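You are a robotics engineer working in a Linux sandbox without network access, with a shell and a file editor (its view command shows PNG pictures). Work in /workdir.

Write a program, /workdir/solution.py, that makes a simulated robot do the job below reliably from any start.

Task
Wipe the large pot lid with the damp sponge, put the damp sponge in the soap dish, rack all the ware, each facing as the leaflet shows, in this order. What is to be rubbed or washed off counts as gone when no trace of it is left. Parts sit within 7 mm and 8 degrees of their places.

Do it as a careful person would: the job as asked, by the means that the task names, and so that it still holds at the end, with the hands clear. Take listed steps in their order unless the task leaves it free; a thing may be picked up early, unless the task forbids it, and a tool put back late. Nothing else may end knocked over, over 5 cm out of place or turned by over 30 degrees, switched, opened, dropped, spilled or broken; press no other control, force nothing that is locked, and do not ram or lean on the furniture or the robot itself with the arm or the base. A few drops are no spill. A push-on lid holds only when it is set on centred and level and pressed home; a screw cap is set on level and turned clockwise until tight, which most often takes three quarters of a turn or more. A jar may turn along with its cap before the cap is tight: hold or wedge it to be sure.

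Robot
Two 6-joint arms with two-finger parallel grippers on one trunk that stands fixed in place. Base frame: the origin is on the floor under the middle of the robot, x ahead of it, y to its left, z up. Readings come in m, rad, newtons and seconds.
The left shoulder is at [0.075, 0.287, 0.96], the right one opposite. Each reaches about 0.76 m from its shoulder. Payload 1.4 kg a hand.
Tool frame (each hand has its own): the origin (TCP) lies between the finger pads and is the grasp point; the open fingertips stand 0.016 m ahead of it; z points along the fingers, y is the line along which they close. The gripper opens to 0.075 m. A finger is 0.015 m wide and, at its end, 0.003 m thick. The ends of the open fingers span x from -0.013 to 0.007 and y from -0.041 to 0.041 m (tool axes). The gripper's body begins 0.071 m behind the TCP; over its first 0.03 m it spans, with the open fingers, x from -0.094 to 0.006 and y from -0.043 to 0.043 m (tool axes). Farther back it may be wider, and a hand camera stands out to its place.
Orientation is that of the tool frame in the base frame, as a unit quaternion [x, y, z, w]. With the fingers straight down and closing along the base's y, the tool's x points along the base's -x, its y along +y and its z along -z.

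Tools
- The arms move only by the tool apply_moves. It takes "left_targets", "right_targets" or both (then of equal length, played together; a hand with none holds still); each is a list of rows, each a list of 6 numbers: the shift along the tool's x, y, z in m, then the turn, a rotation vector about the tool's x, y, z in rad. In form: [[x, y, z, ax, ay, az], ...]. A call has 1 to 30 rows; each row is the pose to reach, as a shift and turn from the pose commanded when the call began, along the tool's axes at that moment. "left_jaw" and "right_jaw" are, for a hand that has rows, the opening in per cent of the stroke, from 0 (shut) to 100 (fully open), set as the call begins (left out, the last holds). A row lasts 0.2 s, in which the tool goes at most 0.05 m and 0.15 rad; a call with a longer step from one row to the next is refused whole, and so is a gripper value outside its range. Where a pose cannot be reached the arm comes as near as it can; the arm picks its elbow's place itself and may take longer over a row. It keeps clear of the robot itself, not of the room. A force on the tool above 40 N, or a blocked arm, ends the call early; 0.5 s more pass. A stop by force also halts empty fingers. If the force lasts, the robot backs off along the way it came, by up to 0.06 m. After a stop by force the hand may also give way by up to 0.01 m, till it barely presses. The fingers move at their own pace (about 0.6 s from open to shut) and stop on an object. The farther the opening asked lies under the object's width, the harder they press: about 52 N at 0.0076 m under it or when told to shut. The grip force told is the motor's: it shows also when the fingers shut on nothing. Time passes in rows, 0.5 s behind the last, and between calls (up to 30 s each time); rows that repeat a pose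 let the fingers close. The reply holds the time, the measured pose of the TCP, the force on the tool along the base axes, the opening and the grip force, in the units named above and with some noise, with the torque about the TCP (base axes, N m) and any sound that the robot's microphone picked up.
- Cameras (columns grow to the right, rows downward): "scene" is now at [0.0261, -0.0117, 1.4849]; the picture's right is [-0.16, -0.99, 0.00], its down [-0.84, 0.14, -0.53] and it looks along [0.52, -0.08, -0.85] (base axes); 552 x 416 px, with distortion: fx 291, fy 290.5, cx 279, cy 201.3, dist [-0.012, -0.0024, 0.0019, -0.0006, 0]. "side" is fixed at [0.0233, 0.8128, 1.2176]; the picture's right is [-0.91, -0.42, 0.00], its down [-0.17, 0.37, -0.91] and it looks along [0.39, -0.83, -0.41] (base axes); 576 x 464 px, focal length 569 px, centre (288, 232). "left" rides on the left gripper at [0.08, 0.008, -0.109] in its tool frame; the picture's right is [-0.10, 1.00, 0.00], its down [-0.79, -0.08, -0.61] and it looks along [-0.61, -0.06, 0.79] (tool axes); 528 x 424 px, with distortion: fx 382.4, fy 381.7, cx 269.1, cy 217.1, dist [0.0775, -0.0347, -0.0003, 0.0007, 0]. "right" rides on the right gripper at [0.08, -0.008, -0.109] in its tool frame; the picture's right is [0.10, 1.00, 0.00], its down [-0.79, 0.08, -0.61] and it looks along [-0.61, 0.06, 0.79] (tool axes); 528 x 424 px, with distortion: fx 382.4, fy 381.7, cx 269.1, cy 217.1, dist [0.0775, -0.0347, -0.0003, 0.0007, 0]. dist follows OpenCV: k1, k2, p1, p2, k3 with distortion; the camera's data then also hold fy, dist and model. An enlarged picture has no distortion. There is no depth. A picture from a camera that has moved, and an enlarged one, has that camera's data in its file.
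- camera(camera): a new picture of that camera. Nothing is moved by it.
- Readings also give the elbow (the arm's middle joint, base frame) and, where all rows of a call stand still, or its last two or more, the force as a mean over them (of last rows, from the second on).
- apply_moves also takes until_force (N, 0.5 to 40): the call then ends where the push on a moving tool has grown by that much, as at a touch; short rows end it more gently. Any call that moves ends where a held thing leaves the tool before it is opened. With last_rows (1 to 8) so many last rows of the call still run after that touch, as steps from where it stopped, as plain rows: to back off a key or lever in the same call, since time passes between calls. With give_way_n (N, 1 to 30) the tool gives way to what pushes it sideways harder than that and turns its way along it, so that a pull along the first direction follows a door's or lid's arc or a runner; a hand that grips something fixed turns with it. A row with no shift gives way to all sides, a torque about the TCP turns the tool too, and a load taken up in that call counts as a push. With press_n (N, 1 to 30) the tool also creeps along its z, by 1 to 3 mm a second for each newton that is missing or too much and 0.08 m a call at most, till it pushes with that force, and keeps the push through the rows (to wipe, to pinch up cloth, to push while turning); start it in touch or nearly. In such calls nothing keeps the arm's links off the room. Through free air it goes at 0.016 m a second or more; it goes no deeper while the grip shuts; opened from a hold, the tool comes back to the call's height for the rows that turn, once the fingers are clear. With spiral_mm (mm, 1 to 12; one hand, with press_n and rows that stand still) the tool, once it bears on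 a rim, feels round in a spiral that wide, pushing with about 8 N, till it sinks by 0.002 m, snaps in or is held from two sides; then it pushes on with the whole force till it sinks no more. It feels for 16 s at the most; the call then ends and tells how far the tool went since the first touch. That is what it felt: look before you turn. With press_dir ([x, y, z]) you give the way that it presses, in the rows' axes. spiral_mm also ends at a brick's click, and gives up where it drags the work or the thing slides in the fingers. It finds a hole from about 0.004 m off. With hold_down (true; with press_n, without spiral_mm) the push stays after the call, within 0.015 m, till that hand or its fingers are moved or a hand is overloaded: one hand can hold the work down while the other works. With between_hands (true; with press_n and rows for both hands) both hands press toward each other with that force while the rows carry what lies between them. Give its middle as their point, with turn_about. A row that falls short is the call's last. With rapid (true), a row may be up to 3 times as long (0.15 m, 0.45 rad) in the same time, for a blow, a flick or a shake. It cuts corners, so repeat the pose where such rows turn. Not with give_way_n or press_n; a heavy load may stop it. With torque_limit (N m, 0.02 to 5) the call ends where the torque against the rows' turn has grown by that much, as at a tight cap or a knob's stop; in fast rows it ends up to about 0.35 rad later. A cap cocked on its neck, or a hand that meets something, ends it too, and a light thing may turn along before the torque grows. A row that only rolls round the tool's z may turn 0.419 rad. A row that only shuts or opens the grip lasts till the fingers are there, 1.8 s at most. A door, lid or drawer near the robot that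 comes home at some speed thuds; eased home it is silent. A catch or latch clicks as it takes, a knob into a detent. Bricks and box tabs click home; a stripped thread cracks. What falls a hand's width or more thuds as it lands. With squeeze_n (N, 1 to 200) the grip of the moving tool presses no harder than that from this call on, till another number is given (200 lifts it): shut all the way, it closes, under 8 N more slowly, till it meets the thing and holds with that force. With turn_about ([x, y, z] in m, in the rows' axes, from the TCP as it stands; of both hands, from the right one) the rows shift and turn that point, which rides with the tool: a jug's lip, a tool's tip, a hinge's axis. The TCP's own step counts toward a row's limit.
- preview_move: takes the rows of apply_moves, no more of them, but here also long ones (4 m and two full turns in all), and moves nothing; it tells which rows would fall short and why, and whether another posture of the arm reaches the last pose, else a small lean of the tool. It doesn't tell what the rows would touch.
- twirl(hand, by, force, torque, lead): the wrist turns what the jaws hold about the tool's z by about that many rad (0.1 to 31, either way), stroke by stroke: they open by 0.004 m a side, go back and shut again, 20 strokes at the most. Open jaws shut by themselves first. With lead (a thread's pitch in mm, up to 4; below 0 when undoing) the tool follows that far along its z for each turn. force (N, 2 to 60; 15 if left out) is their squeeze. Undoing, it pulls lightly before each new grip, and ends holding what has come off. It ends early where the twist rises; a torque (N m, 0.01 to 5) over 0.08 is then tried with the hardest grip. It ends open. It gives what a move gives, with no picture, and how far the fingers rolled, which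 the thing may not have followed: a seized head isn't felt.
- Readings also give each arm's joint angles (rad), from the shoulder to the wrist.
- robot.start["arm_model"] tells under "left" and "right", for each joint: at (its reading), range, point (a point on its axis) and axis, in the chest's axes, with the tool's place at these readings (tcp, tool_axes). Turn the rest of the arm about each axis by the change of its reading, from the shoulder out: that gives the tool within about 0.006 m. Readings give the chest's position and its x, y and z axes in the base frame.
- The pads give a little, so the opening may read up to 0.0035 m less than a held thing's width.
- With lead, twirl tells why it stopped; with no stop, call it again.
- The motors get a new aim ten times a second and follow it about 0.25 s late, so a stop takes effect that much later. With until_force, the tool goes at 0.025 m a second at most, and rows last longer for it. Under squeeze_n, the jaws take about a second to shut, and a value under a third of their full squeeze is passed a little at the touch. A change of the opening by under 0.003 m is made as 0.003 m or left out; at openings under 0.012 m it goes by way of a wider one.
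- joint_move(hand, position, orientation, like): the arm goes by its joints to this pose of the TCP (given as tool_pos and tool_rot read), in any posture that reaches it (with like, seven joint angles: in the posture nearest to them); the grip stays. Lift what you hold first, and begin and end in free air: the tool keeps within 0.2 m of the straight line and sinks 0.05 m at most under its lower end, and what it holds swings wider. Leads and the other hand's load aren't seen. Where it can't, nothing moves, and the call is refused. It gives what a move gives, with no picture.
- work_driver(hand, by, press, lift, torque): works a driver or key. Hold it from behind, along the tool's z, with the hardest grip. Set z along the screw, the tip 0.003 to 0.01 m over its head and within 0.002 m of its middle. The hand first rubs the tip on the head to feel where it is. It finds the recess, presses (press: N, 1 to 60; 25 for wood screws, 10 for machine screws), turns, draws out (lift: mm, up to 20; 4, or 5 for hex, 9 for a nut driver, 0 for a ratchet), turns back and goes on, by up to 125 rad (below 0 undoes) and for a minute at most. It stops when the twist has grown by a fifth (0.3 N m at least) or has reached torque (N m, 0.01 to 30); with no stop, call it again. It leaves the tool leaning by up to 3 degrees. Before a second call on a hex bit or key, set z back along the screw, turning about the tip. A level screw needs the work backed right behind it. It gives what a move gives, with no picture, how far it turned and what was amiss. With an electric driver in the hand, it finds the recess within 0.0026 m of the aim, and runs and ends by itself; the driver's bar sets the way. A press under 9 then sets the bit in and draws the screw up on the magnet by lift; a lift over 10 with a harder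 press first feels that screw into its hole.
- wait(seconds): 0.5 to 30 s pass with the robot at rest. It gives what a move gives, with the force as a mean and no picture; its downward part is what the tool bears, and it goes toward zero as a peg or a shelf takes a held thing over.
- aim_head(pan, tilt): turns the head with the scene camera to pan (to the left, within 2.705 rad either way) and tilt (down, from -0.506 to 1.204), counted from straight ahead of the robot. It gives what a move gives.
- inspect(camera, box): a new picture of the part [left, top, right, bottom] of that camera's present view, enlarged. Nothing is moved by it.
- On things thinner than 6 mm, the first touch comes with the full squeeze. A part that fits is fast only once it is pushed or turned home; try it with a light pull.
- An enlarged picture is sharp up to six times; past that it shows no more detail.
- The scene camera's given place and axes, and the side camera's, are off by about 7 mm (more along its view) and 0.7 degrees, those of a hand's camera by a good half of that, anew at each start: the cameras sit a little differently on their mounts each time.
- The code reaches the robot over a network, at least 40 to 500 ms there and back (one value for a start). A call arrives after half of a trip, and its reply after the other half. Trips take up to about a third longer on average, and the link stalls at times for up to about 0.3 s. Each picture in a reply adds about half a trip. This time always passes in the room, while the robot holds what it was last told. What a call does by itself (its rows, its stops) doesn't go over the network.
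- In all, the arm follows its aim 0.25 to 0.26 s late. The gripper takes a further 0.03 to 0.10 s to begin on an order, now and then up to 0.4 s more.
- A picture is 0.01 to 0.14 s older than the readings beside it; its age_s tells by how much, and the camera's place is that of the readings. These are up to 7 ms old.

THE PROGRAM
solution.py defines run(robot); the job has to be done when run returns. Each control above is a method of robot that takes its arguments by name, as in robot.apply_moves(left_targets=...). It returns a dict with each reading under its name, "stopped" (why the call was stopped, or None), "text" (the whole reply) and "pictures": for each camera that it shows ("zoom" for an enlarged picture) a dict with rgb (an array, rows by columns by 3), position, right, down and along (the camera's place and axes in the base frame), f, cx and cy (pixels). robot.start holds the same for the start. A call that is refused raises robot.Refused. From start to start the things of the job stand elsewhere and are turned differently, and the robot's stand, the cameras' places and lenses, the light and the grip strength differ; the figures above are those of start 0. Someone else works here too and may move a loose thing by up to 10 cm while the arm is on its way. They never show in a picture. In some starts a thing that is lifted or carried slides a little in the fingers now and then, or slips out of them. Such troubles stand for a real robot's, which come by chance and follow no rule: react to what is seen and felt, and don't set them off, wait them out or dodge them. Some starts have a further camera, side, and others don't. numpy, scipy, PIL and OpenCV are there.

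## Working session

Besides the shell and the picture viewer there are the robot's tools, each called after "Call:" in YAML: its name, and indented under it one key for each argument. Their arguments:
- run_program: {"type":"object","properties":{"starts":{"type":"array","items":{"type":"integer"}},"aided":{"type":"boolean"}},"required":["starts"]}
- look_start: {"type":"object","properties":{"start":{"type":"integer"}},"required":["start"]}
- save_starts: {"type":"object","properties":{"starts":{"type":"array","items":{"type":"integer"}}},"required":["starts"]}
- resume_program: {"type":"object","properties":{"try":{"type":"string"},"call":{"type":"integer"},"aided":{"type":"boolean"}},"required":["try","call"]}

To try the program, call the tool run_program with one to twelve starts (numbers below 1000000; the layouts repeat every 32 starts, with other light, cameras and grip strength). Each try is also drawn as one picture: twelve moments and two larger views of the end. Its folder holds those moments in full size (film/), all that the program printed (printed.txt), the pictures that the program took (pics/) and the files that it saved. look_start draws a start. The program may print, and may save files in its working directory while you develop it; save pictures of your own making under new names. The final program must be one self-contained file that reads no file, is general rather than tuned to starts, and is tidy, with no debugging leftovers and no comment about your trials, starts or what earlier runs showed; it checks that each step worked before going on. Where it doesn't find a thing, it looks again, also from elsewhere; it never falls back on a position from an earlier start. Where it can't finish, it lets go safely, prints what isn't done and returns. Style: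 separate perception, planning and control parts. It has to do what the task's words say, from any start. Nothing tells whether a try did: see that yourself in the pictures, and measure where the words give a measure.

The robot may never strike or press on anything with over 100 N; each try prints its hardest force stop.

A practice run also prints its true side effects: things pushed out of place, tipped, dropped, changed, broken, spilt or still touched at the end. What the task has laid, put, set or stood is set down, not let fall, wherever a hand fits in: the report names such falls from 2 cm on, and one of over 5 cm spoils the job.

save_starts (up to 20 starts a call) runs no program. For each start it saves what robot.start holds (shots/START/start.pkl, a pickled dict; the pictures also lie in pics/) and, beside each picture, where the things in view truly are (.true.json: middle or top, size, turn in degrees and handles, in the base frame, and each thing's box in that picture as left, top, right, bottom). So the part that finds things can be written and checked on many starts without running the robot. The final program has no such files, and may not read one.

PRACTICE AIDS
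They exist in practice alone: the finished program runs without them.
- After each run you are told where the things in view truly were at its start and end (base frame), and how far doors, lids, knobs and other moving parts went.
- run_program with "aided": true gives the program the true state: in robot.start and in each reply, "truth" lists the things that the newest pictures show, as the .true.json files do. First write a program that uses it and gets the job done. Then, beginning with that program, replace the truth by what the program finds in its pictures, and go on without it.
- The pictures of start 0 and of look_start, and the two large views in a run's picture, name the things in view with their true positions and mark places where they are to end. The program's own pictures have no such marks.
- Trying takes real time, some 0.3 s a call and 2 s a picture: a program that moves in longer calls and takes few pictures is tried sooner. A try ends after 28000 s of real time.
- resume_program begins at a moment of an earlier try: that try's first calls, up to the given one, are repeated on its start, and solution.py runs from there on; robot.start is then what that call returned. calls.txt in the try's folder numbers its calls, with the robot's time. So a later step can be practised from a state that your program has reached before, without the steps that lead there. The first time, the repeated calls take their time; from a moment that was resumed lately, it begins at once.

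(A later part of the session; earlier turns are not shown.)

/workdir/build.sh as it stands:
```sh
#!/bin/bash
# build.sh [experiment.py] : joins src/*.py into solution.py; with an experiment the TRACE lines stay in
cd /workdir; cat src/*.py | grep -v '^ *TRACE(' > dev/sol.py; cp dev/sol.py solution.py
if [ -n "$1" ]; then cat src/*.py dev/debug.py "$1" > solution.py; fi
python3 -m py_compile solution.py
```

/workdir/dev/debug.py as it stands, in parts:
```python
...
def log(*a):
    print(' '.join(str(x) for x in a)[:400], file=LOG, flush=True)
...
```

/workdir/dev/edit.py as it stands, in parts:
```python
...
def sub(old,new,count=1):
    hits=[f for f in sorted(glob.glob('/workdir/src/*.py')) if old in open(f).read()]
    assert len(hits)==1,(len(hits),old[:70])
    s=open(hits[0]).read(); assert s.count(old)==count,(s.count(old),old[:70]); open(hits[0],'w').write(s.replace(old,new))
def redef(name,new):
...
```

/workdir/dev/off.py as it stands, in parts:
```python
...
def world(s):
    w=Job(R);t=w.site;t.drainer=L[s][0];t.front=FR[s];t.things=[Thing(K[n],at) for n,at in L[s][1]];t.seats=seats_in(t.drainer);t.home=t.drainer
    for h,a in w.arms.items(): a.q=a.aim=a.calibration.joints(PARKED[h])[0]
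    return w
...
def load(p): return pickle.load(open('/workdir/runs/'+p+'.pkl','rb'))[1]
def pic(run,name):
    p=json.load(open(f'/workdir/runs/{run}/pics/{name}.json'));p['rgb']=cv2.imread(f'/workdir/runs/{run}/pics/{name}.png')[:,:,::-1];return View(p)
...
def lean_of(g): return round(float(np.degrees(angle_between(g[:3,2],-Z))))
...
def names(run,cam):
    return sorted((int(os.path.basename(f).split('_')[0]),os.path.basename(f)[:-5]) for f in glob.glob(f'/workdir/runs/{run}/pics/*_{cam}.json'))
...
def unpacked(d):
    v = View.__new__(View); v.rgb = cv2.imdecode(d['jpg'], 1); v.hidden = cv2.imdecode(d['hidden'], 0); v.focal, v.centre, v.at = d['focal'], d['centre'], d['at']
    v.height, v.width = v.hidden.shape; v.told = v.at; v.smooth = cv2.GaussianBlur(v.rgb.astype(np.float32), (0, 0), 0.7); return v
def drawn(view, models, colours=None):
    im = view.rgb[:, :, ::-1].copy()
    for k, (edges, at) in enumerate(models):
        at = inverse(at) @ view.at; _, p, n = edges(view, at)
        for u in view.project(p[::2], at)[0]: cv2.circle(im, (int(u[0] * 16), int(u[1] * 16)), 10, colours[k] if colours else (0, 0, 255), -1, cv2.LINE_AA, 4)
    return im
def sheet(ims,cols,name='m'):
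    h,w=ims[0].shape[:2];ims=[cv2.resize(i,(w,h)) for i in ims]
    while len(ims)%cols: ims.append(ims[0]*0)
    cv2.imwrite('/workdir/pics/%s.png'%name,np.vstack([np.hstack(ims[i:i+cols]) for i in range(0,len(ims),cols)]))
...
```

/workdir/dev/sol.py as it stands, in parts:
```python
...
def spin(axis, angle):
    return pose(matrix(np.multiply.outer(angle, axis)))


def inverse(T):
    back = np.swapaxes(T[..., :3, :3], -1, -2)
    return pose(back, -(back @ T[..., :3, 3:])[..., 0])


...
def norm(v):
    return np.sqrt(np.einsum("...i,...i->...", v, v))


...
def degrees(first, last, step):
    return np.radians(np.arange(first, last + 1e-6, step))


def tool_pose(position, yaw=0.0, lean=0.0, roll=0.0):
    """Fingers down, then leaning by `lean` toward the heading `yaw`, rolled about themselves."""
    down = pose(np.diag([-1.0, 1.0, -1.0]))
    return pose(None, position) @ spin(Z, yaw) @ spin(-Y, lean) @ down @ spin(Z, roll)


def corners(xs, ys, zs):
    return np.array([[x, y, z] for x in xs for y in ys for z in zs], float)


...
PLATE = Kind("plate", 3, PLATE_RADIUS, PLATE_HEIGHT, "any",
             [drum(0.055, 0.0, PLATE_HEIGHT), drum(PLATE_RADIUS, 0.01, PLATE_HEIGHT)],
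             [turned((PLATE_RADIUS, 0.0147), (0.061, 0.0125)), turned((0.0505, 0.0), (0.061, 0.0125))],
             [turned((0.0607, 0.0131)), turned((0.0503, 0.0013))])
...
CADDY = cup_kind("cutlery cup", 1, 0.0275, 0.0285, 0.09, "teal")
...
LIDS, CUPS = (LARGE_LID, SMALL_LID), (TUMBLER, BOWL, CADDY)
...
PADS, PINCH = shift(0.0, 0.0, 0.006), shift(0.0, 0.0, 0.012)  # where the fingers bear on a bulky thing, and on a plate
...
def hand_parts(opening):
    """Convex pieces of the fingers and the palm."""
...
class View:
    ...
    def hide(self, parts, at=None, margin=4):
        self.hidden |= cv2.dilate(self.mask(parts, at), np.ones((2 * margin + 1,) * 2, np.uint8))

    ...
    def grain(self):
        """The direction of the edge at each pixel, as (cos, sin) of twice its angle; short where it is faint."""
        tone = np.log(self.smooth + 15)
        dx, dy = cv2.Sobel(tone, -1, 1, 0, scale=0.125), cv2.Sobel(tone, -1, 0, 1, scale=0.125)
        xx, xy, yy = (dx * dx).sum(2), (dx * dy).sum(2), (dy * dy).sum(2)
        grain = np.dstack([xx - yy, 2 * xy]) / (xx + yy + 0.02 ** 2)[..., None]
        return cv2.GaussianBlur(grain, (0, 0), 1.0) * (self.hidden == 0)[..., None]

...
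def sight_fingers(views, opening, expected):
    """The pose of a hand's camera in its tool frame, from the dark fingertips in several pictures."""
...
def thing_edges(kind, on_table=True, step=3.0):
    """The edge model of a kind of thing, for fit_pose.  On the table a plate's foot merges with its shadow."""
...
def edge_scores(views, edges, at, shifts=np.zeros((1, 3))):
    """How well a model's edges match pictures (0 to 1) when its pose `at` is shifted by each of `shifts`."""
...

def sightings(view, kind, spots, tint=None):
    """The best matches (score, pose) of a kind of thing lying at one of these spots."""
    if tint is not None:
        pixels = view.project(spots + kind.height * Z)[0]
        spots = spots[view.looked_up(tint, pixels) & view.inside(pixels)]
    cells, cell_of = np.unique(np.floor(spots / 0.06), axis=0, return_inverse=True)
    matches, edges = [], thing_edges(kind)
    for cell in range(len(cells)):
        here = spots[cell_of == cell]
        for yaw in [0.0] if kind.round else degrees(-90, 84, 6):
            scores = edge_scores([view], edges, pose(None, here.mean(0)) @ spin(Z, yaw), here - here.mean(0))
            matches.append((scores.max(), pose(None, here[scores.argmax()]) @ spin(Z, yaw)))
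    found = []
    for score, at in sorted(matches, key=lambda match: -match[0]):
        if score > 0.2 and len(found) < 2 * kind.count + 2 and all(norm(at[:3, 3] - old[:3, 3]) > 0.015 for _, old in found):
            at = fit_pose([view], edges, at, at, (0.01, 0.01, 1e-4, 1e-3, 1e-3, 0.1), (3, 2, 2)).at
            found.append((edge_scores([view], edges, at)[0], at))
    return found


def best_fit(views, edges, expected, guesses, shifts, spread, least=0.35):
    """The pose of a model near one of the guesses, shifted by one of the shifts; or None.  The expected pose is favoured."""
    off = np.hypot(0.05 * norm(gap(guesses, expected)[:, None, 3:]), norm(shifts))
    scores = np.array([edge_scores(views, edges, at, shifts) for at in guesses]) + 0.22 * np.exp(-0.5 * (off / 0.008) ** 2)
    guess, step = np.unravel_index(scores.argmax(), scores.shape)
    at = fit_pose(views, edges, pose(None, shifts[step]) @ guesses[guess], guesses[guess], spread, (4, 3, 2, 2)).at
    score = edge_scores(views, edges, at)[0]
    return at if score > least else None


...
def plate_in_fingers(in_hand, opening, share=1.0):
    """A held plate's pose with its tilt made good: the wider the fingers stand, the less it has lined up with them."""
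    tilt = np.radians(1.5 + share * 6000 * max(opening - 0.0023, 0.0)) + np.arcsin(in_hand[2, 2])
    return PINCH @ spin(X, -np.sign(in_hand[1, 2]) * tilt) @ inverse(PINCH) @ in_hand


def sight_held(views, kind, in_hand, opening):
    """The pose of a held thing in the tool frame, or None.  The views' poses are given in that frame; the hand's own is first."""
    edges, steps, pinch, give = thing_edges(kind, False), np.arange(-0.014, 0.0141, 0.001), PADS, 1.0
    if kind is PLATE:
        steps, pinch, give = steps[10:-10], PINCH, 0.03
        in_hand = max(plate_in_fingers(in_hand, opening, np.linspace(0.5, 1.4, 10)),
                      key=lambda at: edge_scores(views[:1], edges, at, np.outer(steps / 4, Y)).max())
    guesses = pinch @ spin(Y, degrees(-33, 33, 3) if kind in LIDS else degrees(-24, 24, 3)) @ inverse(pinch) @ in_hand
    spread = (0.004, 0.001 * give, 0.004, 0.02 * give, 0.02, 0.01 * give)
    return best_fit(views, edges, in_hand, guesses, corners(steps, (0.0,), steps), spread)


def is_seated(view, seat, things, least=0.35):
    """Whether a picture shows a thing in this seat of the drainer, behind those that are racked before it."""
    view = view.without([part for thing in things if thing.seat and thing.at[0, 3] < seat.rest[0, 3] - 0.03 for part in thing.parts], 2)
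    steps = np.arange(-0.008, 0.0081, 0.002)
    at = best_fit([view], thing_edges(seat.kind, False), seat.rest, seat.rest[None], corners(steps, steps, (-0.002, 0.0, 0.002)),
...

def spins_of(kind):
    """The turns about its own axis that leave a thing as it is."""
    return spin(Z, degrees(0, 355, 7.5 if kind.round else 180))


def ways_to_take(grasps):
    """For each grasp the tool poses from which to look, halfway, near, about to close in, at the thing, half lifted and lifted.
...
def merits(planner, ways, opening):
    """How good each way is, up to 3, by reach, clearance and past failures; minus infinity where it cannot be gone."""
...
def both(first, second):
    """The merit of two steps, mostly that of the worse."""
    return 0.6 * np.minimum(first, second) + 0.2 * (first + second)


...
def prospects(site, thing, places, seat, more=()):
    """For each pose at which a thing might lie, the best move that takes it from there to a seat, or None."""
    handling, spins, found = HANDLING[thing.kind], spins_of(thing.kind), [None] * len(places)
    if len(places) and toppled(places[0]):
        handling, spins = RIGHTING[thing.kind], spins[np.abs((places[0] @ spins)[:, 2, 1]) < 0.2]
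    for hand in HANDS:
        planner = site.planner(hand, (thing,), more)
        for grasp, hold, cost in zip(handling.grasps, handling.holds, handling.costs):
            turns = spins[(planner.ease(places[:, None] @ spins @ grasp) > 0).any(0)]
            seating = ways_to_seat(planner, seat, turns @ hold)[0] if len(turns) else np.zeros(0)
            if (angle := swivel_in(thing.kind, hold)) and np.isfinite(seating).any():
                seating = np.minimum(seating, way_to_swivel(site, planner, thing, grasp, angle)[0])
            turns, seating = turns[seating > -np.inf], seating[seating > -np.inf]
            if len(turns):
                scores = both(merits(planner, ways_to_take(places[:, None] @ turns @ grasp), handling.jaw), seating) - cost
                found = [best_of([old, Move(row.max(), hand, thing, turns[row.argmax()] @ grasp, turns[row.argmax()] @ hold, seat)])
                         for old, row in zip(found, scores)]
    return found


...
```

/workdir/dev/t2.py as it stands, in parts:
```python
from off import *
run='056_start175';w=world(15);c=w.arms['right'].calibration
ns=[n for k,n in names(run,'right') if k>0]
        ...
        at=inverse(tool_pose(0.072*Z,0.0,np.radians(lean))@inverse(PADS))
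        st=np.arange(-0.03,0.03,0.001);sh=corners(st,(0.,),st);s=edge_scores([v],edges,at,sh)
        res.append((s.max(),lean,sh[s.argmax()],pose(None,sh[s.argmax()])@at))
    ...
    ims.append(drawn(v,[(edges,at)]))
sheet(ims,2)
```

```bash
cd /workdir/dev && export OMP_NUM_THREADS=1 && cat edit.py && cat > e.py <<'E'
from edit import *
sub("spins[np.abs((places[0] @ spins)[:, 2, 1]) < 0.2]","spins[slant(places[0] @ spins) < 0.55]")
sub("""                scores = both(merits(planner, ways_to_take(places[:, None] @ turns @ grasp), handling.jaw), seating) - cost
""","""                turned_to = places[:, None] @ turns
                scores = both(merits(planner, ways_to_take(turned_to @ grasp), handling.jaw), seating) - cost - slant(turned_to)
""")
sub("""def spins_of(kind):""",'''def slant(at):
    """How far from level the fingers close on a cup that lies at this pose, as a sine."""
    return np.abs(at[..., 2, 1])


def spins_of(kind):''')
sub("""    edges, steps, pinch, give = thing_edges(kind, False), np.arange(-0.014, 0.0141, 0.001), PADS, 1.0
    if kind is PLATE:
        steps, pinch, give = steps[10:-10], PINCH, 0.03
""","""    reach = 0.02 if kind in CUPS else 0.014 if kind in LIDS else 0.004
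    edges, steps, pinch, give = thing_edges(kind, False), np.arange(-reach, reach + 1e-4, 0.001), PADS, 1.0
    if kind is CADDY:
        views = [teal_edges_only(view) for view in views]
    if kind is PLATE:
        pinch, give = PINCH, 0.03
""")
sub("""def sightings(view, kind""",'''def teal_edges_only(view):
    """The same picture with the grain left only on and beside what is teal."""
    tone, view = np.log(view.smooth + 5), copy(view)
    teal = cv2.blur((tone[..., 1:].min(2) - tone[..., 0] > 0.4).astype(np.float32), (9, 9)) > 0.2
    view.grain = view.grain * teal[..., None]
    return view


def sightings(view, kind''')
E
python3 e.py && cd .. && ./build.sh && cd dev && cat > t3.py <<'E'
from off import *
import sol
kind=sys.argv[1];out=[];ims=[]
for f in sorted(glob.glob(f'../runs/0[345]*/d*_held{kind}.pkl')):
    d=pickle.load(open(f,'rb'));vs=[unpacked(v) for v in d['views']];k=K[d['kind']]
    at=sight_held(vs,k,d['guess'],0.055);e=thing_edges(k,False)
    if at is None: print('NONE',f[8:-4],'old score %.2f'%d['score']);at=d['guess'];df=99
    else: df=norm(at[:3,3]-d['at'][:3,3])*1000
    out.append(df)
    if df>3:
        print(f[8:-4],'%.1f'%df,'old %.2f new %.2f'%(d['score'],edge_scores(vs,e,at)[0]),(inverse(d['at'])@PADS)[:3,3]*1000,(inverse(at)@PADS)[:3,3]*1000,flush=True)
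        ims+=[cv2.resize(drawn(v,[(e,d['at']),(e,at)],[(255,128,0),(0,0,255)]),(400,320)) for v in vs]
print(len(out),np.percentile(out,(50,90,99)))
if ims: sheet(ims[:24],4,kind)
E
(time python3 t3.py cutlerycup) > a.txt 2>&1 & (time python3 t3.py tumbler) > b.txt 2>&1; wait; cat a.txt b.txt
```

```text
import re,glob
def sub(old,new,count=1):
    hits=[f for f in sorted(glob.glob('/workdir/src/*.py')) if old in open(f).read()]
    assert len(hits)==1,(len(hits),old[:70])
    s=open(hits[0]).read(); assert s.count(old)==count,(s.count(old),old[:70]); open(hits[0],'w').write(s.replace(old,new))
def redef(name,new):
    "replace a whole top-level function or a method"
    for f in sorted(glob.glob('/workdir/src/*.py')):
        s=open(f).read(); m=re.search(r'^( *)def '+name+r'\(.*?(?=\n\n+(?! {0,99}\n)(?!\1 )|\Z)',s,re.S|re.M)
        if m:
            tail=m.group(0)[len(m.group(0).rstrip('\n')):]
            open(f,'w').write(s[:m.start()]+new.strip('\n')+tail+s[m.end():]); return
    raise KeyError(name)
NONE 035_start12/d127_heldcutlerycup old score 0.87
035_start12/d127_heldcutlerycup 99.0 old 0.87 new 0.55 [-3.17 -0.26 67.39] [-0.  0. 72.]
035_start13/d072_heldcutlerycup 3.7 old 0.76 new 0.89 [ 1.83  0.09 74.13] [-1.46  0.68 74.74]
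NONE 035_start14/d077_heldcutlerycup old score 0.89
035_start14/d077_heldcutlerycup 99.0 old 0.89 new 0.89 [-0.16  0.09 72.14] [-0.  0. 72.]
NONE 035_start20/d075_heldcutlerycup old score 0.77
035_start20/d075_heldcutlerycup 99.0 old 0.77 new 0.81 [ 1.8   0.1  72.15] [-0.  0. 72.]
035_start22/d073_heldcutlerycup 4.0 old 0.77 new 0.84 [ 0.68  0.15 71.77] [-3.47  0.96 71.48]
NONE 035_start23/d139_heldcutlerycup old score 0.80
035_start23/d139_heldcutlerycup 99.0 old 0.80 new 0.60 [ 0.81  0.14 72.65] [-0.  0. 72.]
035_start24/d070_heldcutlerycup 5.3 old 0.91 new 0.89 [ 8.11 -0.07 73.23] [ 6.11 -0.15 75.22]
035_start24/d076_heldcutlerycup 4.4 old 0.87 new 0.87 [-0.53 -0.1  71.7 ] [-5.11  0.89 71.65]
NONE 035_start25/d078_heldcutlerycup old score 0.94
035_start25/d078_heldcutlerycup 99.0 old 0.94 new 0.68 [-1.72 -0.23 70.48] [-0.  0. 72.]
NONE 039_start33/d112_heldcutlerycup old score 0.82
039_start33/d112_heldcutlerycup 99.0 old 0.82 new 0.75 [ 0.02 -0.05 71.19] [-0.  0. 72.]
NONE 039_start38/d074_heldcutlerycup old score 0.89
039_start38/d074_heldcutlerycup 99.0 old 0.89 new 0.83 [ 0.18  0.11 71.14] [ 0.  0. 72.]
NONE 039_start44/d092_heldcutlerycup old score 0.86
039_start44/d092_heldcutlerycup 99.0 old 0.86 new 0.77 [ 0.75  0.9  71.64] [-0.  0. 72.]
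NONE 039_start44/d093_heldcutlerycup old score 0.91
039_start44/d093_heldcutlerycup 99.0 old 0.91 new 0.90 [ 0.56  0.75 71.81] [ 0.75  0.9  71.64]
039_start47/d096_heldcutlerycup 6.8 old 0.94 new 0.91 [ 2.56  0.12 71.22] [-5.15 -0.43 71.22]
NONE 039_start48/d063_heldcutlerycup old score 0.77
039_start48/d063_heldcutlerycup 99.0 old 0.77 new 0.75 [ 0.85  0.27 71.98] [-0.  0. 72.]
NONE 039_start49/d086_heldcutlerycup old score 0.86
039_start49/d086_heldcutlerycup 99.0 old 0.86 new 0.67 [-0.01  0.13 70.59] [-0.  0. 72.]
NONE 039_start54/d070_heldcutlerycup old score 0.82
039_start54/d070_heldcutlerycup 99.0 old 0.82 new 0.77 [ 0.6   0.1  73.26] [-0.  0. 72.]
039_start55/d095_heldcutlerycup 3.5 old 0.92 new 0.81 [-1.64  0.26 68.46] [-5.44 -0.98 68.51]
039_start58/d100_heldcutlerycup 3.3 old 0.81 new 0.64 [-2.84  0.22 72.26] [-0.51  0.11 73.54]
NONE 039_start61/d065_heldcutlerycup old score 0.89
039_start61/d065_heldcutlerycup 99.0 old 0.89 new 0.87 [ 0.53  0.25 72.45] [-0.  0. 72.]
NONE 039_start62/d093_heldcutlerycup old score 0.89
039_start62/d093_heldcutlerycup 99.0 old 0.89 new 0.88 [ 0.85 -0.3  71.42] [-0.  0. 72.]
039_start62/d095_heldcutlerycup 8.5 old 0.90 new 0.89 [ 3.76 -0.03 70.51] [-4.88 -0.63 69.53]
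NONE 039_start62/d097_heldcutlerycup old score 0.89
039_start62/d097_heldcutlerycup 99.0 old 0.89 new 0.65 [ 5.68  0.19 70.4 ] [ 3.76 -0.03 70.51]
NONE 040_start48/d117_heldcutlerycup old score 0.84
040_start48/d117_heldcutlerycup 99.0 old 0.84 new 0.63 [ 2.83  0.14 73.5 ] [-0.  0. 72.]
NONE 041_start64/d085_heldcutlerycup old score 0.86
041_start64/d085_heldcutlerycup 99.0 old 0.86 new 0.80 [-0.05 -0.07 73.39] [-0.  0. 72.]
NONE 041_start66/d070_heldcutlerycup old score 0.71
041_start66/d070_heldcutlerycup 99.0 old 0.71 new 0.62 [ 2.05  0.07 72.48] [-0.  0. 72.]
NONE 041_start67/d079_heldcutlerycup old score 0.89
041_start67/d079_heldcutlerycup 99.0 old 0.89 new 0.87 [ 0.35  0.06 72.43] [-0.  0. 72.]
NONE 041_start69/d094_heldcutlerycup old score 0.85
041_start69/d094_heldcutlerycup 99.0 old 0.85 new 0.84 [ 1.32  0.48 72.67] [-0.  0. 72.]
NONE 041_start71/d080_heldcutlerycup old score 0.80
041_start71/d080_heldcutlerycup 99.0 old 0.80 new 0.67 [ 0.05  0.19 71.44] [-0.  0. 72.]
NONE 041_start74/d090_heldcutlerycup old score 0.91
041_start74/d090_heldcutlerycup 99.0 old 0.91 new 0.88 [ 0.16 -0.05 71.63] [-0.  0. 72.]
NONE 041_start75/d101_heldcutlerycup old score 0.91
041_start75/d101_heldcutlerycup 99.0 old 0.91 new 0.78 [-0.06  0.08 70.97] [-0.  0. 72.]
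041_start77/d088_heldcutlerycup 5.9 old 0.79 new 0.84 [ 2.51  0.11 71.33] [-2.9  -0.24 72.04]
NONE 041_start78/d094_heldcutlerycup old score 0.90
041_start78/d094_heldcutlerycup 99.0 old 0.90 new 0.84 [ 2.45  0.33 70.64] [-0.  0. 72.]
042_start79/d093_heldcutlerycup 3.6 old 0.84 new 0.74 [-0.84  0.22 72.18] [-4.62 -1.07 73.59]
NONE 042_start80/d068_heldcutlerycup old score 0.82
042_start80/d068_heldcutlerycup 99.0 old 0.82 new 0.77 [-0.08  0.04 72.05] [-0.  0. 72.]
042_start82/d041_heldcutlerycup 4.5 old 0.87 new 0.88 [ 0.55  0.12 69.5 ] [-2.19 -0.25 70.35]
NONE 042_start84/d089_heldcutlerycup old score 0.83
042_start84/d089_heldcutlerycup 99.0 old 0.83 new 0.79 [-0.1   0.18 71.63] [-0.  0. 72.]
042_start85/d106_heldcutlerycup 5.5 old 0.73 new 0.71 [ 1.41  0.06 73.16] [-0.09  0.79 71.58]
042_start86/d107_heldcutlerycup 5.7 old 0.69 new 0.57 [ 1.82 -0.17 67.65] [ 0.56 -0.26 64.75]
042_start86/d111_heldcutlerycup 4.3 old 0.89 new 0.87 [ 1.23  0.11 73.61] [-3.12  1.   73.52]
NONE 042_start88/d096_heldcutlerycup old score 0.66
042_start88/d096_heldcutlerycup 99.0 old 0.66 new 0.49 [-0.04  0.19 72.6 ] [-0.  0. 72.]
NONE 042_start88/d099_heldcutlerycup old score 0.90
042_start88/d099_heldcutlerycup 99.0 old 0.90 new 0.24 [ 0.9  -0.   71.56] [-0.04  0.19 72.6 ]
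042_start88/d105_heldcutlerycup 13.5 old 0.85 new 0.91 [-1.93  0.06 70.96] [-12.18   0.28  69.9 ]
NONE 042_start88/d114_heldcutlerycup old score 0.70
042_start88/d114_heldcutlerycup 99.0 old 0.70 new 0.59 [-1.1   0.18 72.35] [-0.  0. 72.]
NONE 042_start89/d113_heldcutlerycup old score 0.90
042_start89/d113_heldcutlerycup 99.0 old 0.90 new 0.71 [ 2.19 -0.04 72.86] [-0.  0. 72.]
NONE 042_start95/d086_heldcutlerycup old score 0.85
042_start95/d086_heldcutlerycup 99.0 old 0.85 new 0.86 [ 0.13 -0.14 72.06] [-0.  0. 72.]
NONE 045_start122/d114_heldcutlerycup old score 0.91
045_start122/d114_heldcutlerycup 99.0 old 0.91 new 0.89 [ 2.45 -0.02 62.91] [ 1.73  0.   63.  ]
045_start122/d122_heldcutlerycup 15.1 old 0.67 new 0.47 [10.18  0.21 30.74] [ 0.44 -0.16 35.21]
045_start122/d128_heldcutlerycup 3.0 old 0.85 new 0.89 [ 1.73 -0.07 63.25] [ 0.02  0.27 66.2 ]
045_start98/d090_heldcutlerycup 4.6 old 0.75 new 0.72 [-0.21  0.3  71.07] [-4.8   1.11 70.72]
NONE 045_start98/d093_heldcutlerycup old score 0.85
045_start98/d093_heldcutlerycup 99.0 old 0.85 new 0.41 [ 2.31  0.25 71.25] [-0.21  0.3  71.07]
045_start98/d095_heldcutlerycup 5.0 old 0.75 new 0.87 [ 2.5   0.43 71.52] [ 1.38  0.76 69.87]
NONE 045_start98/d216_heldcutlerycup old score 0.72
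045_start98/d216_heldcutlerycup 99.0 old 0.72 new 0.62 [-2.12  0.16 71.38] [-0.  0. 72.]
NONE 045_start99/d065_heldcutlerycup old score 0.80
045_start99/d065_heldcutlerycup 99.0 old 0.80 new 0.49 [-0.17  0.19 69.2 ] [-0.  0. 72.]
049_start82/d080_heldcutlerycup 7.1 old 0.82 new 0.78 [ 4.58 -0.   70.56] [-2.47 -0.34 71.96]
050_start18/d031_heldcutlerycup 3.6 old 0.85 new 0.88 [-1.36 -0.15 71.91] [-4.67  0.51 72.38]
050_start50/d037_heldcutlerycup 4.4 old 0.88 new 0.85 [-0.38 -0.69 72.26] [-4.53 -0.02 72.69]
NONE 051_start16/d049_heldcutlerycup old score 0.88
051_start16/d049_heldcutlerycup 99.0 old 0.88 new 0.80 [-1.05  0.04 71.37] [-0.  0. 72.]
051_start18/d026_heldcutlerycup 3.8 old 0.86 new 0.89 [ 1.55 -0.   71.04] [-1.92  0.02 71.52]
NONE 051_start21/d106_heldcutlerycup old score 0.71
051_start21/d106_heldcutlerycup 99.0 old 0.71 new 0.74 [ 0.22  0.37 72.46] [ 0.  0. 72.]
NONE 052_start142/d097_heldcutlerycup old score 0.88
052_start142/d097_heldcutlerycup 99.0 old 0.88 new 0.89 [ 1.42  0.18 72.15] [-0.  0. 72.]
NONE 052_start143/d124_heldcutlerycup old score 0.92
052_start143/d124_heldcutlerycup 99.0 old 0.92 new 0.75 [ 0.69 -0.22 73.3 ] [-0.  0. 72.]
NONE 052_start144/d070_heldcutlerycup old score 0.74
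052_start144/d070_heldcutlerycup 99.0 old 0.74 new 0.68 [-1.5  -0.17 71.49] [-0.  0. 72.]
NONE 052_start145/d087_heldcutlerycup old score 0.89
052_start145/d087_heldcutlerycup 99.0 old 0.89 new 0.83 [ 1.88  0.29 72.57] [-0.  0. 72.]
NONE 052_start151/d108_heldcutlerycup old score 0.92
052_start151/d108_heldcutlerycup 99.0 old 0.92 new 0.92 [ 1.35 -0.08 72.2 ] [-0.  0. 72.]
NONE 052_start166/d084_heldcutlerycup old score 0.93
052_start166/d084_heldcutlerycup 99.0 old 0.93 new 0.87 [-0.15 -0.08 70.66] [ 0.  0. 72.]
NONE 053_start148/d090_heldcutlerycup old score 0.83
053_start148/d090_heldcutlerycup 99.0 old 0.83 new 0.68 [-0.45 -0.26 71.02] [-0.  0. 72.]
NONE 053_start150/d097_heldcutlerycup old score 0.81
053_start150/d097_heldcutlerycup 99.0 old 0.81 new 0.59 [ 0.55  0.2  73.06] [-0.  0. 72.]
NONE 053_start152/d093_heldcutlerycup old score 0.69
053_start152/d093_heldcutlerycup 99.0 old 0.69 new 0.69 [ 1.97 -0.   72.68] [-0.  0. 72.]
NONE 053_start153/d084_heldcutlerycup old score 0.88
053_start153/d084_heldcutlerycup 99.0 old 0.88 new 0.88 [ 0.87  0.04 73.  ] [-0.  0. 72.]
053_start154/d094_heldcutlerycup 3.0 old 0.78 new 0.84 [ 1.05  0.18 73.02] [-1.58  0.51 73.47]
053_start155/d097_heldcutlerycup 8.3 old 0.83 new 0.84 [-1.27  0.24 70.51] [-8.24  1.17 71.88]
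NONE 053_start157/d069_heldcutlerycup old score 0.89
053_start157/d069_heldcutlerycup 99.0 old 0.89 new 0.87 [ 0.04  0.25 71.89] [-0.  0. 72.]
NONE 053_start158/d097_heldcutlerycup old score 0.70
053_start158/d097_heldcutlerycup 99.0 old 0.70 new 0.65 [ 1.7   0.13 73.96] [-0.  0. 72.]
NONE 053_start158/d099_heldcutlerycup old score 0.92
053_start158/d099_heldcutlerycup 99.0 old 0.92 new 0.69 [ 2.73  0.12 73.24] [ 1.7   0.13 73.96]
053_start159/d089_heldcutlerycup 3.8 old 0.77 new 0.78 [-0.26 -0.12 72.91] [-4.05  0.62 72.7 ]
053_start181/d096_heldcutlerycup 9.5 old 0.71 new 0.74 [ 1.38  0.68 72.5 ] [-4.1  -0.42 69.89]
NONE 053_start181/d100_heldcutlerycup old score 0.70
053_start181/d100_heldcutlerycup 99.0 old 0.70 new 0.70 [ 1.07  0.6  72.56] [ 1.38  0.68 72.5 ]
NONE 053_start181/d103_heldcutlerycup old score 0.71
053_start181/d103_heldcutlerycup 99.0 old 0.71 new 0.70 [ 1.83  0.74 72.5 ] [ 1.07  0.6  72.56]
NONE 053_start181/d106_heldcutlerycup old score 0.74
053_start181/d106_heldcutlerycup 99.0 old 0.74 new 0.28 [ 5.71  0.77 72.49] [ 1.83  0.74 72.5 ]
NONE 053_start181/d108_heldcutlerycup old score 0.68
053_start181/d108_heldcutlerycup 99.0 old 0.68 new 0.68 [ 5.4   1.13 73.38] [ 5.71  0.77 72.49]
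NONE 054_start149/d090_heldcutlerycup old score 0.84
054_start149/d090_heldcutlerycup 99.0 old 0.84 new 0.68 [ 0.75 -0.44 70.94] [-0.  0. 72.]
NONE 054_start149/d093_heldcutlerycup old score 0.84
054_start149/d093_heldcutlerycup 99.0 old 0.84 new 0.72 [ 0.95 -0.81 69.33] [ 0.75 -0.44 70.94]
NONE 054_start166/d069_heldcutlerycup old score 0.94
054_start166/d069_heldcutlerycup 99.0 old 0.94 new 0.84 [-2.67 -0.38 71.22] [ 0.  0. 72.]
054_start181/d113_heldcutlerycup 6.7 old 0.90 new 0.78 [ 1.49  0.91 63.32] [ 1.97  1.49 64.75]
NONE 054_start181/d117_heldcutlerycup old score 0.79
054_start181/d117_heldcutlerycup 99.0 old 0.79 new 0.47 [-0.65 -0.31 69.17] [ 0. -0. 72.]
NONE 054_start181/d123_heldcutlerycup old score 0.85
054_start181/d123_heldcutlerycup 99.0 old 0.85 new 0.36 [-2.16  0.02 63.73] [-0.  0. 72.]
054_start181/d129_heldcutlerycup 6.4 old 0.82 new 0.67 [ 0.34  0.18 64.5 ] [-6.24  0.21 62.6 ]
NONE 054_start181/d135_heldcutlerycup old score 0.72
054_start181/d135_heldcutlerycup 99.0 old 0.72 new 0.52 [ 2.24  0.28 68.91] [-0.  0. 72.]
NONE 054_start181/d138_heldcutlerycup old score 0.73
054_start181/d138_heldcutlerycup 99.0 old 0.73 new 0.71 [ 2.14  0.68 68.72] [ 2.24  0.28 68.91]
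054_start181/d142_heldcutlerycup 8.3 old 0.84 new 0.67 [-2.69  0.89 64.29] [-3.61 -1.13 62.16]
NONE 054_start181/d148_heldcutlerycup old score 0.74
054_start181/d148_heldcutlerycup 99.0 old 0.74 new 0.52 [ 1.12  0.25 66.3 ] [-0.  0. 72.]
NONE 054_start21/d093_heldcutlerycup old score 0.71
054_start21/d093_heldcutlerycup 99.0 old 0.71 new 0.71 [ 1.96  1.04 72.05] [ 0.  0. 72.]
054_start85/d105_heldcutlerycup 4.6 old 0.88 new 0.88 [ 2.53  0.52 73.97] [-1.25  0.63 72.74]
131 [ 9.52 99.   99.  ]

real	0m34.062s
user	0m29.730s
sys	0m4.092s
035_start14/d035_heldtumbler 3.8 old 0.65 new 0.68 [ 1.61  0.12 63.15] [-1.16 -0.05 65.34]
035_start17/d034_heldtumbler 3.7 old 0.47 new 0.50 [ 0.74  0.16 65.68] [ 3.95  0.48 64.77]
040_start48/d037_heldtumbler 8.5 old 0.12 new 0.38 [-10.59  -0.11  25.01] [-17.07  -0.65  17.28]
040_start48/d039_heldtumbler 4.3 old 0.34 new 0.62 [-9.82  0.58 18.83] [-13.37   0.43  15.48]
316 [0.04 0.37 3.61]

real	1m13.566s
user	1m7.813s
sys	0m7.517s
```

```bash
cd /workdir/dev && export OMP_NUM_THREADS=1 && cat > t5.py <<'E'
from off import *
ims=[]
for f in ['035_start14/d077','052_start151/d108','053_start181/d100']:
    d=pickle.load(open(f'../runs/{f}_heldcutlerycup.pkl','rb'));vs=[unpacked(v) for v in d['views']]
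    for v in vs:
        t=teal_edges_only(v);ims+=[cv2.resize(v.rgb[:,:,::-1],(400,320)),cv2.cvtColor((norm(t.grain)*255).astype(np.uint8),cv2.COLOR_GRAY2BGR)]
        print(t.grain.dtype,t.grain.shape)
sheet(ims,4)
E
python3 t5.py
```

```text
float32 (424, 528, 2)
float32 (417, 552, 2)
float32 (424, 528, 2)
float32 (417, 552, 2)
float32 (424, 528, 2)
float32 (417, 552, 2)
```

View /workdir/pics/m.png

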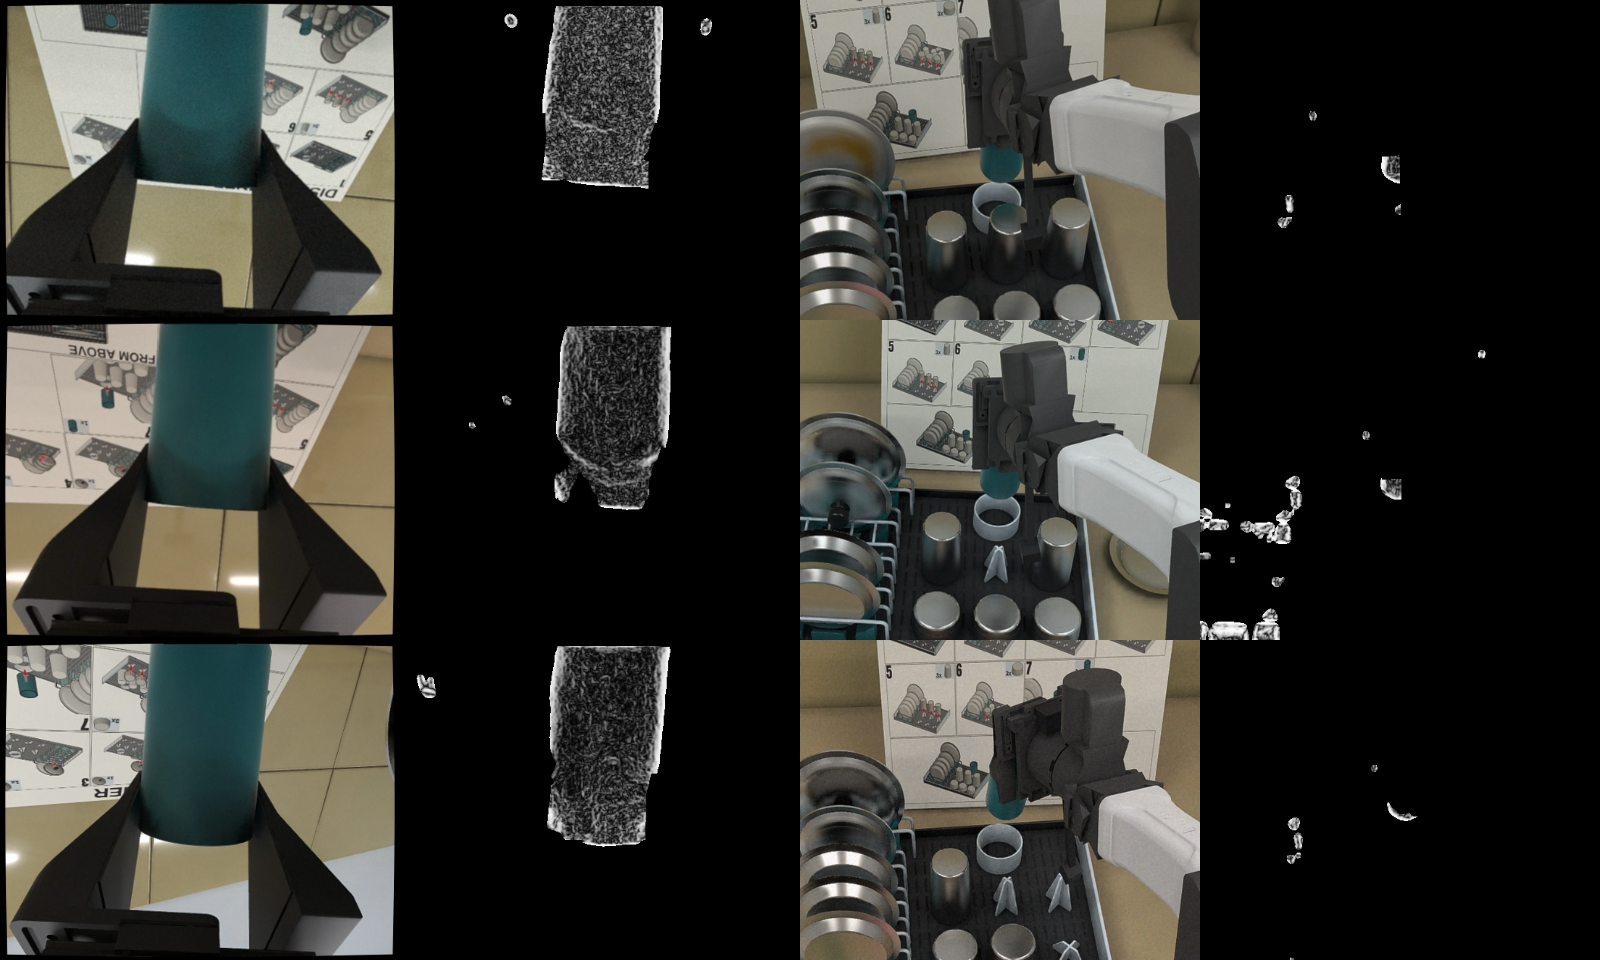

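```bash
cd /workdir/dev && export OMP_NUM_THREADS=1 && cat > e.py <<'E'
from edit import *
redef("teal_edges_only",'''def teal_edges_only(view):
    """The same picture with the grain left only on and beside what is teal."""
    tone, view = cv2.GaussianBlur(np.log(view.smooth + 5), (0, 0), 2.0), copy(view)
    teal = cv2.dilate((tone[..., 1:].min(2) - tone[..., 0] > 0.17).astype(np.uint8), np.ones((13, 13)))
    view.grain = view.grain * teal[..., None]
    return view
''')
E
python3 e.py && cd .. && ./build.sh && cd dev && python3 t5.py >/dev/null; python3 t3.py cutlerycup | tail -12
sed -i 's/s=edge_scores(\[v\],edges,at,sh)/s=edge_scores([tv],edges,at,sh)/; s/res=\[\]$/res=[];tv=teal_edges_only(v)/; s/sheet(ims,2)/sheet(ims,2,"m2")/; s/res\[:4\]/res[:2]/' t2.py; python3 t2.py
```

```text
NONE 039_start49/d086_heldcutlerycup old score 0.86
039_start49/d086_heldcutlerycup 99.0 old 0.86 new 0.67 [-0.01  0.13 70.59] [-0.  0. 72.]
045_start122/d128_heldcutlerycup 3.2 old 0.85 new 0.89 [ 1.73 -0.07 63.25] [-0.04  0.29 66.24]
053_start181/d106_heldcutlerycup 4.5 old 0.74 new 0.76 [ 5.71  0.77 72.49] [ 3.57  0.67 72.4 ]
054_start149/d090_heldcutlerycup 7.0 old 0.84 new 0.87 [ 0.75 -0.44 70.94] [-2.61  0.31 69.13]
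054_start181/d123_heldcutlerycup 3.6 old 0.85 new 0.81 [-2.16  0.02 63.73] [ 0.66  0.22 62.6 ]
131 [0.1  0.5  6.24]
mount [-5.1   5.41 11.26 -3.44 -1.6   0.13] 0.9861111111111112
1039_right [ 0.34 -0.55  0.89] lean 49 x [-0.66 -0.06 -0.75]
1043_right [ 0.4  -0.55  0.84] lean 49 x [-0.66 -0.06 -0.75]
1051_right [ 0.69 -0.1   0.91] lean 65 x [-0.42 -0.1  -0.9 ]
   0.75 48 [ 7.  0. 11.] pads in cup [-3.49  0.   84.56]
   0.75 52 [ 7.  0. 14.] pads in cup [-6.72  0.   86.14]
   fitted [0.56] 48 [ 2.54  0.06 83.78]
1063_right [ 0.69 -0.1   0.91] lean 65 x [-0.43  0.03 -0.9 ]
   0.69 52 [ 9.  0. 12.] pads in cup [-3.92  0.   86.48]
   0.69 48 [ 8.  0. 10.] pads in cup [-2.08  0.   84.64]
   fitted [0.83] 53 [-0.5  -0.47 86.24]
1075_right [ 0.69 -0.1   0.91] lean 65 x [-0.41 -0.09 -0.91]
   0.64 50 [7. 0. 9.] pads in cup [-2.39  0.   83.15]
   0.64 48 [7. 0. 8.] pads in cup [-1.26  0.   82.56]
   fitted [0.79] 51 [ 0.91 -0.33 83.58]
1088_right [ 0.69 -0.09  0.91] lean 68 x [-0.37  0.02 -0.93]
   0.61 56 [8. 0. 9.] pads in cup [-2.99  0.   83.67]
   0.60 48 [8. 0. 3.] pads in cup [ 3.12  0.   79.95]
   fitted [0.7] 56 [-0.6  -0.38 83.67]
```

View /workdir/pics/m2.png

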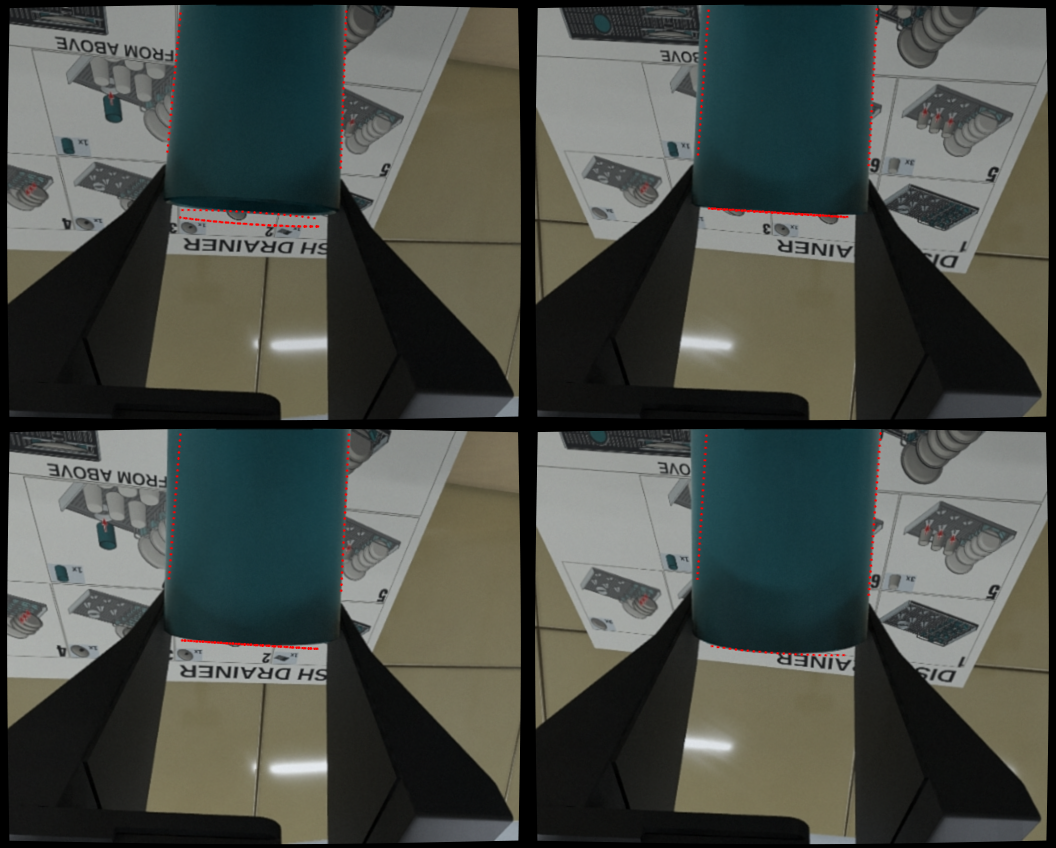

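```bash
cd /workdir/dev && export OMP_NUM_THREADS=1 && cat > e.py <<'E'
from edit import *
sub("def best_fit(views, edges, expected, guesses, shifts, spread, least=0.35):","def best_fit(views, edges, expected, guesses, shifts, spread, least=0.35, favour=0.22):")
sub("for at in guesses]) + 0.22 * np.exp","for at in guesses]) + favour * np.exp")
redef("sight_held",'''def sight_held(views, kind, in_hand, opening):
    """The pose of a held thing in the tool frame, or None.  The views' poses are given in that frame; the hand's own is first.

    Of the cutlery cup little more than the rim tells how far it has slid, so the edges behind it are left out.
    """
    edges, reach, pinch, give, favour = thing_edges(kind, False), 0.02 if kind in CUPS else 0.014, PADS, 1.0, 0.22
    if kind is CADDY:
        views, favour = [teal_edges_only(view) for view in views], 0.06
    if kind is PLATE:
        reach, pinch, give = 0.004, PINCH, 0.03
        in_hand = max(plate_in_fingers(in_hand, opening, np.linspace(0.5, 1.4, 10)),
                      key=lambda at: edge_scores(views[:1], edges, at, np.outer(np.linspace(-0.001, 0.001, 9), Y)).max())
    guesses = pinch @ spin(Y, degrees(-33, 33, 3) if kind in LIDS else degrees(-24, 24, 3)) @ inverse(pinch) @ in_hand
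    steps, spread = np.arange(-reach, reach + 1e-4, 0.001), (0.004, 0.001 * give, 0.004, 0.02 * give, 0.02, 0.01 * give)
    return best_fit(views, edges, in_hand, guesses, corners(steps, (0.0,), steps), spread, favour=favour)
''')
E
python3 e.py && cd .. && ./build.sh && cd dev && cat > t6.py <<'E'
from off import *
run='056_start175';w=world(15);c=w.arms['right'].calibration
ns=[n for k,n in names(run,'right') if k>0]
M=sight_fingers([pic(run,n) for n in ns[:5]],0.0751,c.nominal_mount).at
at=inverse(tool_pose(0.072*Z,0.0,np.radians(50))@inverse(PADS));ims=[];e=thing_edges(CADDY,False)
for n in ['1051_right','1063_right','1075_right','1088_right']:
    v=pic(run,n);v.hide(hand_parts(0.054),M,4);v.at=M
    at=sight_held([v],CADDY,at,0.054)
    print('   fitted',edge_scores([v],e,at),lean_of(inverse(at)),(inverse(at)@PADS)[:3,3]*1000);ims.append(drawn(v,[(e,at)]))
d=pickle.load(open('../runs/039_start49/d086_heldcutlerycup.pkl','rb'));v=unpacked(d['views'][0])
ims+=[v.rgb[:,:,::-1],cv2.cvtColor((norm(teal_edges_only(v).grain)*255).astype(np.uint8),cv2.COLOR_GRAY2BGR)]
sheet(ims,3)
E
python3 t6.py & python3 t3.py cutlerycup > a.txt; wait; grep -c . a.txt; tail -20 a.txt | cut -c1-130
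```

```text
   fitted [0.54] 47 [ 2.87  0.08 83.24]
   fitted [0.85] 53 [-0.37 -0.5  86.55]
   fitted [0.81] 53 [-0.18 -0.63 84.6 ]
   fitted [0.75] 57 [-0.39 -0.56 84.06]
15
035_start24/d070_heldcutlerycup 5.5 old 0.91 new 0.88 [ 8.11 -0.07 73.23] [ 6.21 -0.1  75.31]
NONE 039_start49/d086_heldcutlerycup old score 0.86
039_start49/d086_heldcutlerycup 99.0 old 0.86 new 0.67 [-0.01  0.13 70.59] [-0.  0. 72.]
039_start55/d095_heldcutlerycup 3.2 old 0.92 new 0.83 [-1.64  0.26 68.46] [-5.28 -0.87 68.59]
042_start86/d107_heldcutlerycup 3.1 old 0.69 new 0.72 [ 1.82 -0.17 67.65] [ 0.06 -0.   70.73]
045_start122/d128_heldcutlerycup 3.2 old 0.85 new 0.89 [ 1.73 -0.07 63.25] [-0.04  0.29 66.24]
053_start159/d089_heldcutlerycup 3.8 old 0.77 new 0.78 [-0.26 -0.12 72.91] [-4.05  0.62 72.7 ]
053_start181/d106_heldcutlerycup 5.5 old 0.74 new 0.80 [ 5.71  0.77 72.49] [ 1.54  0.08 71.22]
054_start149/d090_heldcutlerycup 6.9 old 0.84 new 0.87 [ 0.75 -0.44 70.94] [-2.44  0.27 69.15]
054_start181/d113_heldcutlerycup 3.0 old 0.90 new 0.84 [ 1.49  0.91 63.32] [ 1.87  0.55 62.67]
054_start181/d123_heldcutlerycup 3.6 old 0.85 new 0.81 [-2.16  0.02 63.73] [ 0.66  0.22 62.6 ]
054_start181/d135_heldcutlerycup 10.6 old 0.72 new 0.84 [ 2.24  0.28 68.91] [ 2.21 -0.61 65.29]
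054_start181/d142_heldcutlerycup 4.9 old 0.84 new 0.80 [-2.69  0.89 64.29] [-0.64 -0.44 62.92]
054_start181/d148_heldcutlerycup 6.5 old 0.74 new 0.87 [ 1.12  0.25 66.3 ] [ 4.4   0.32 64.04]
131 [0.12 2.86 9.52]
```

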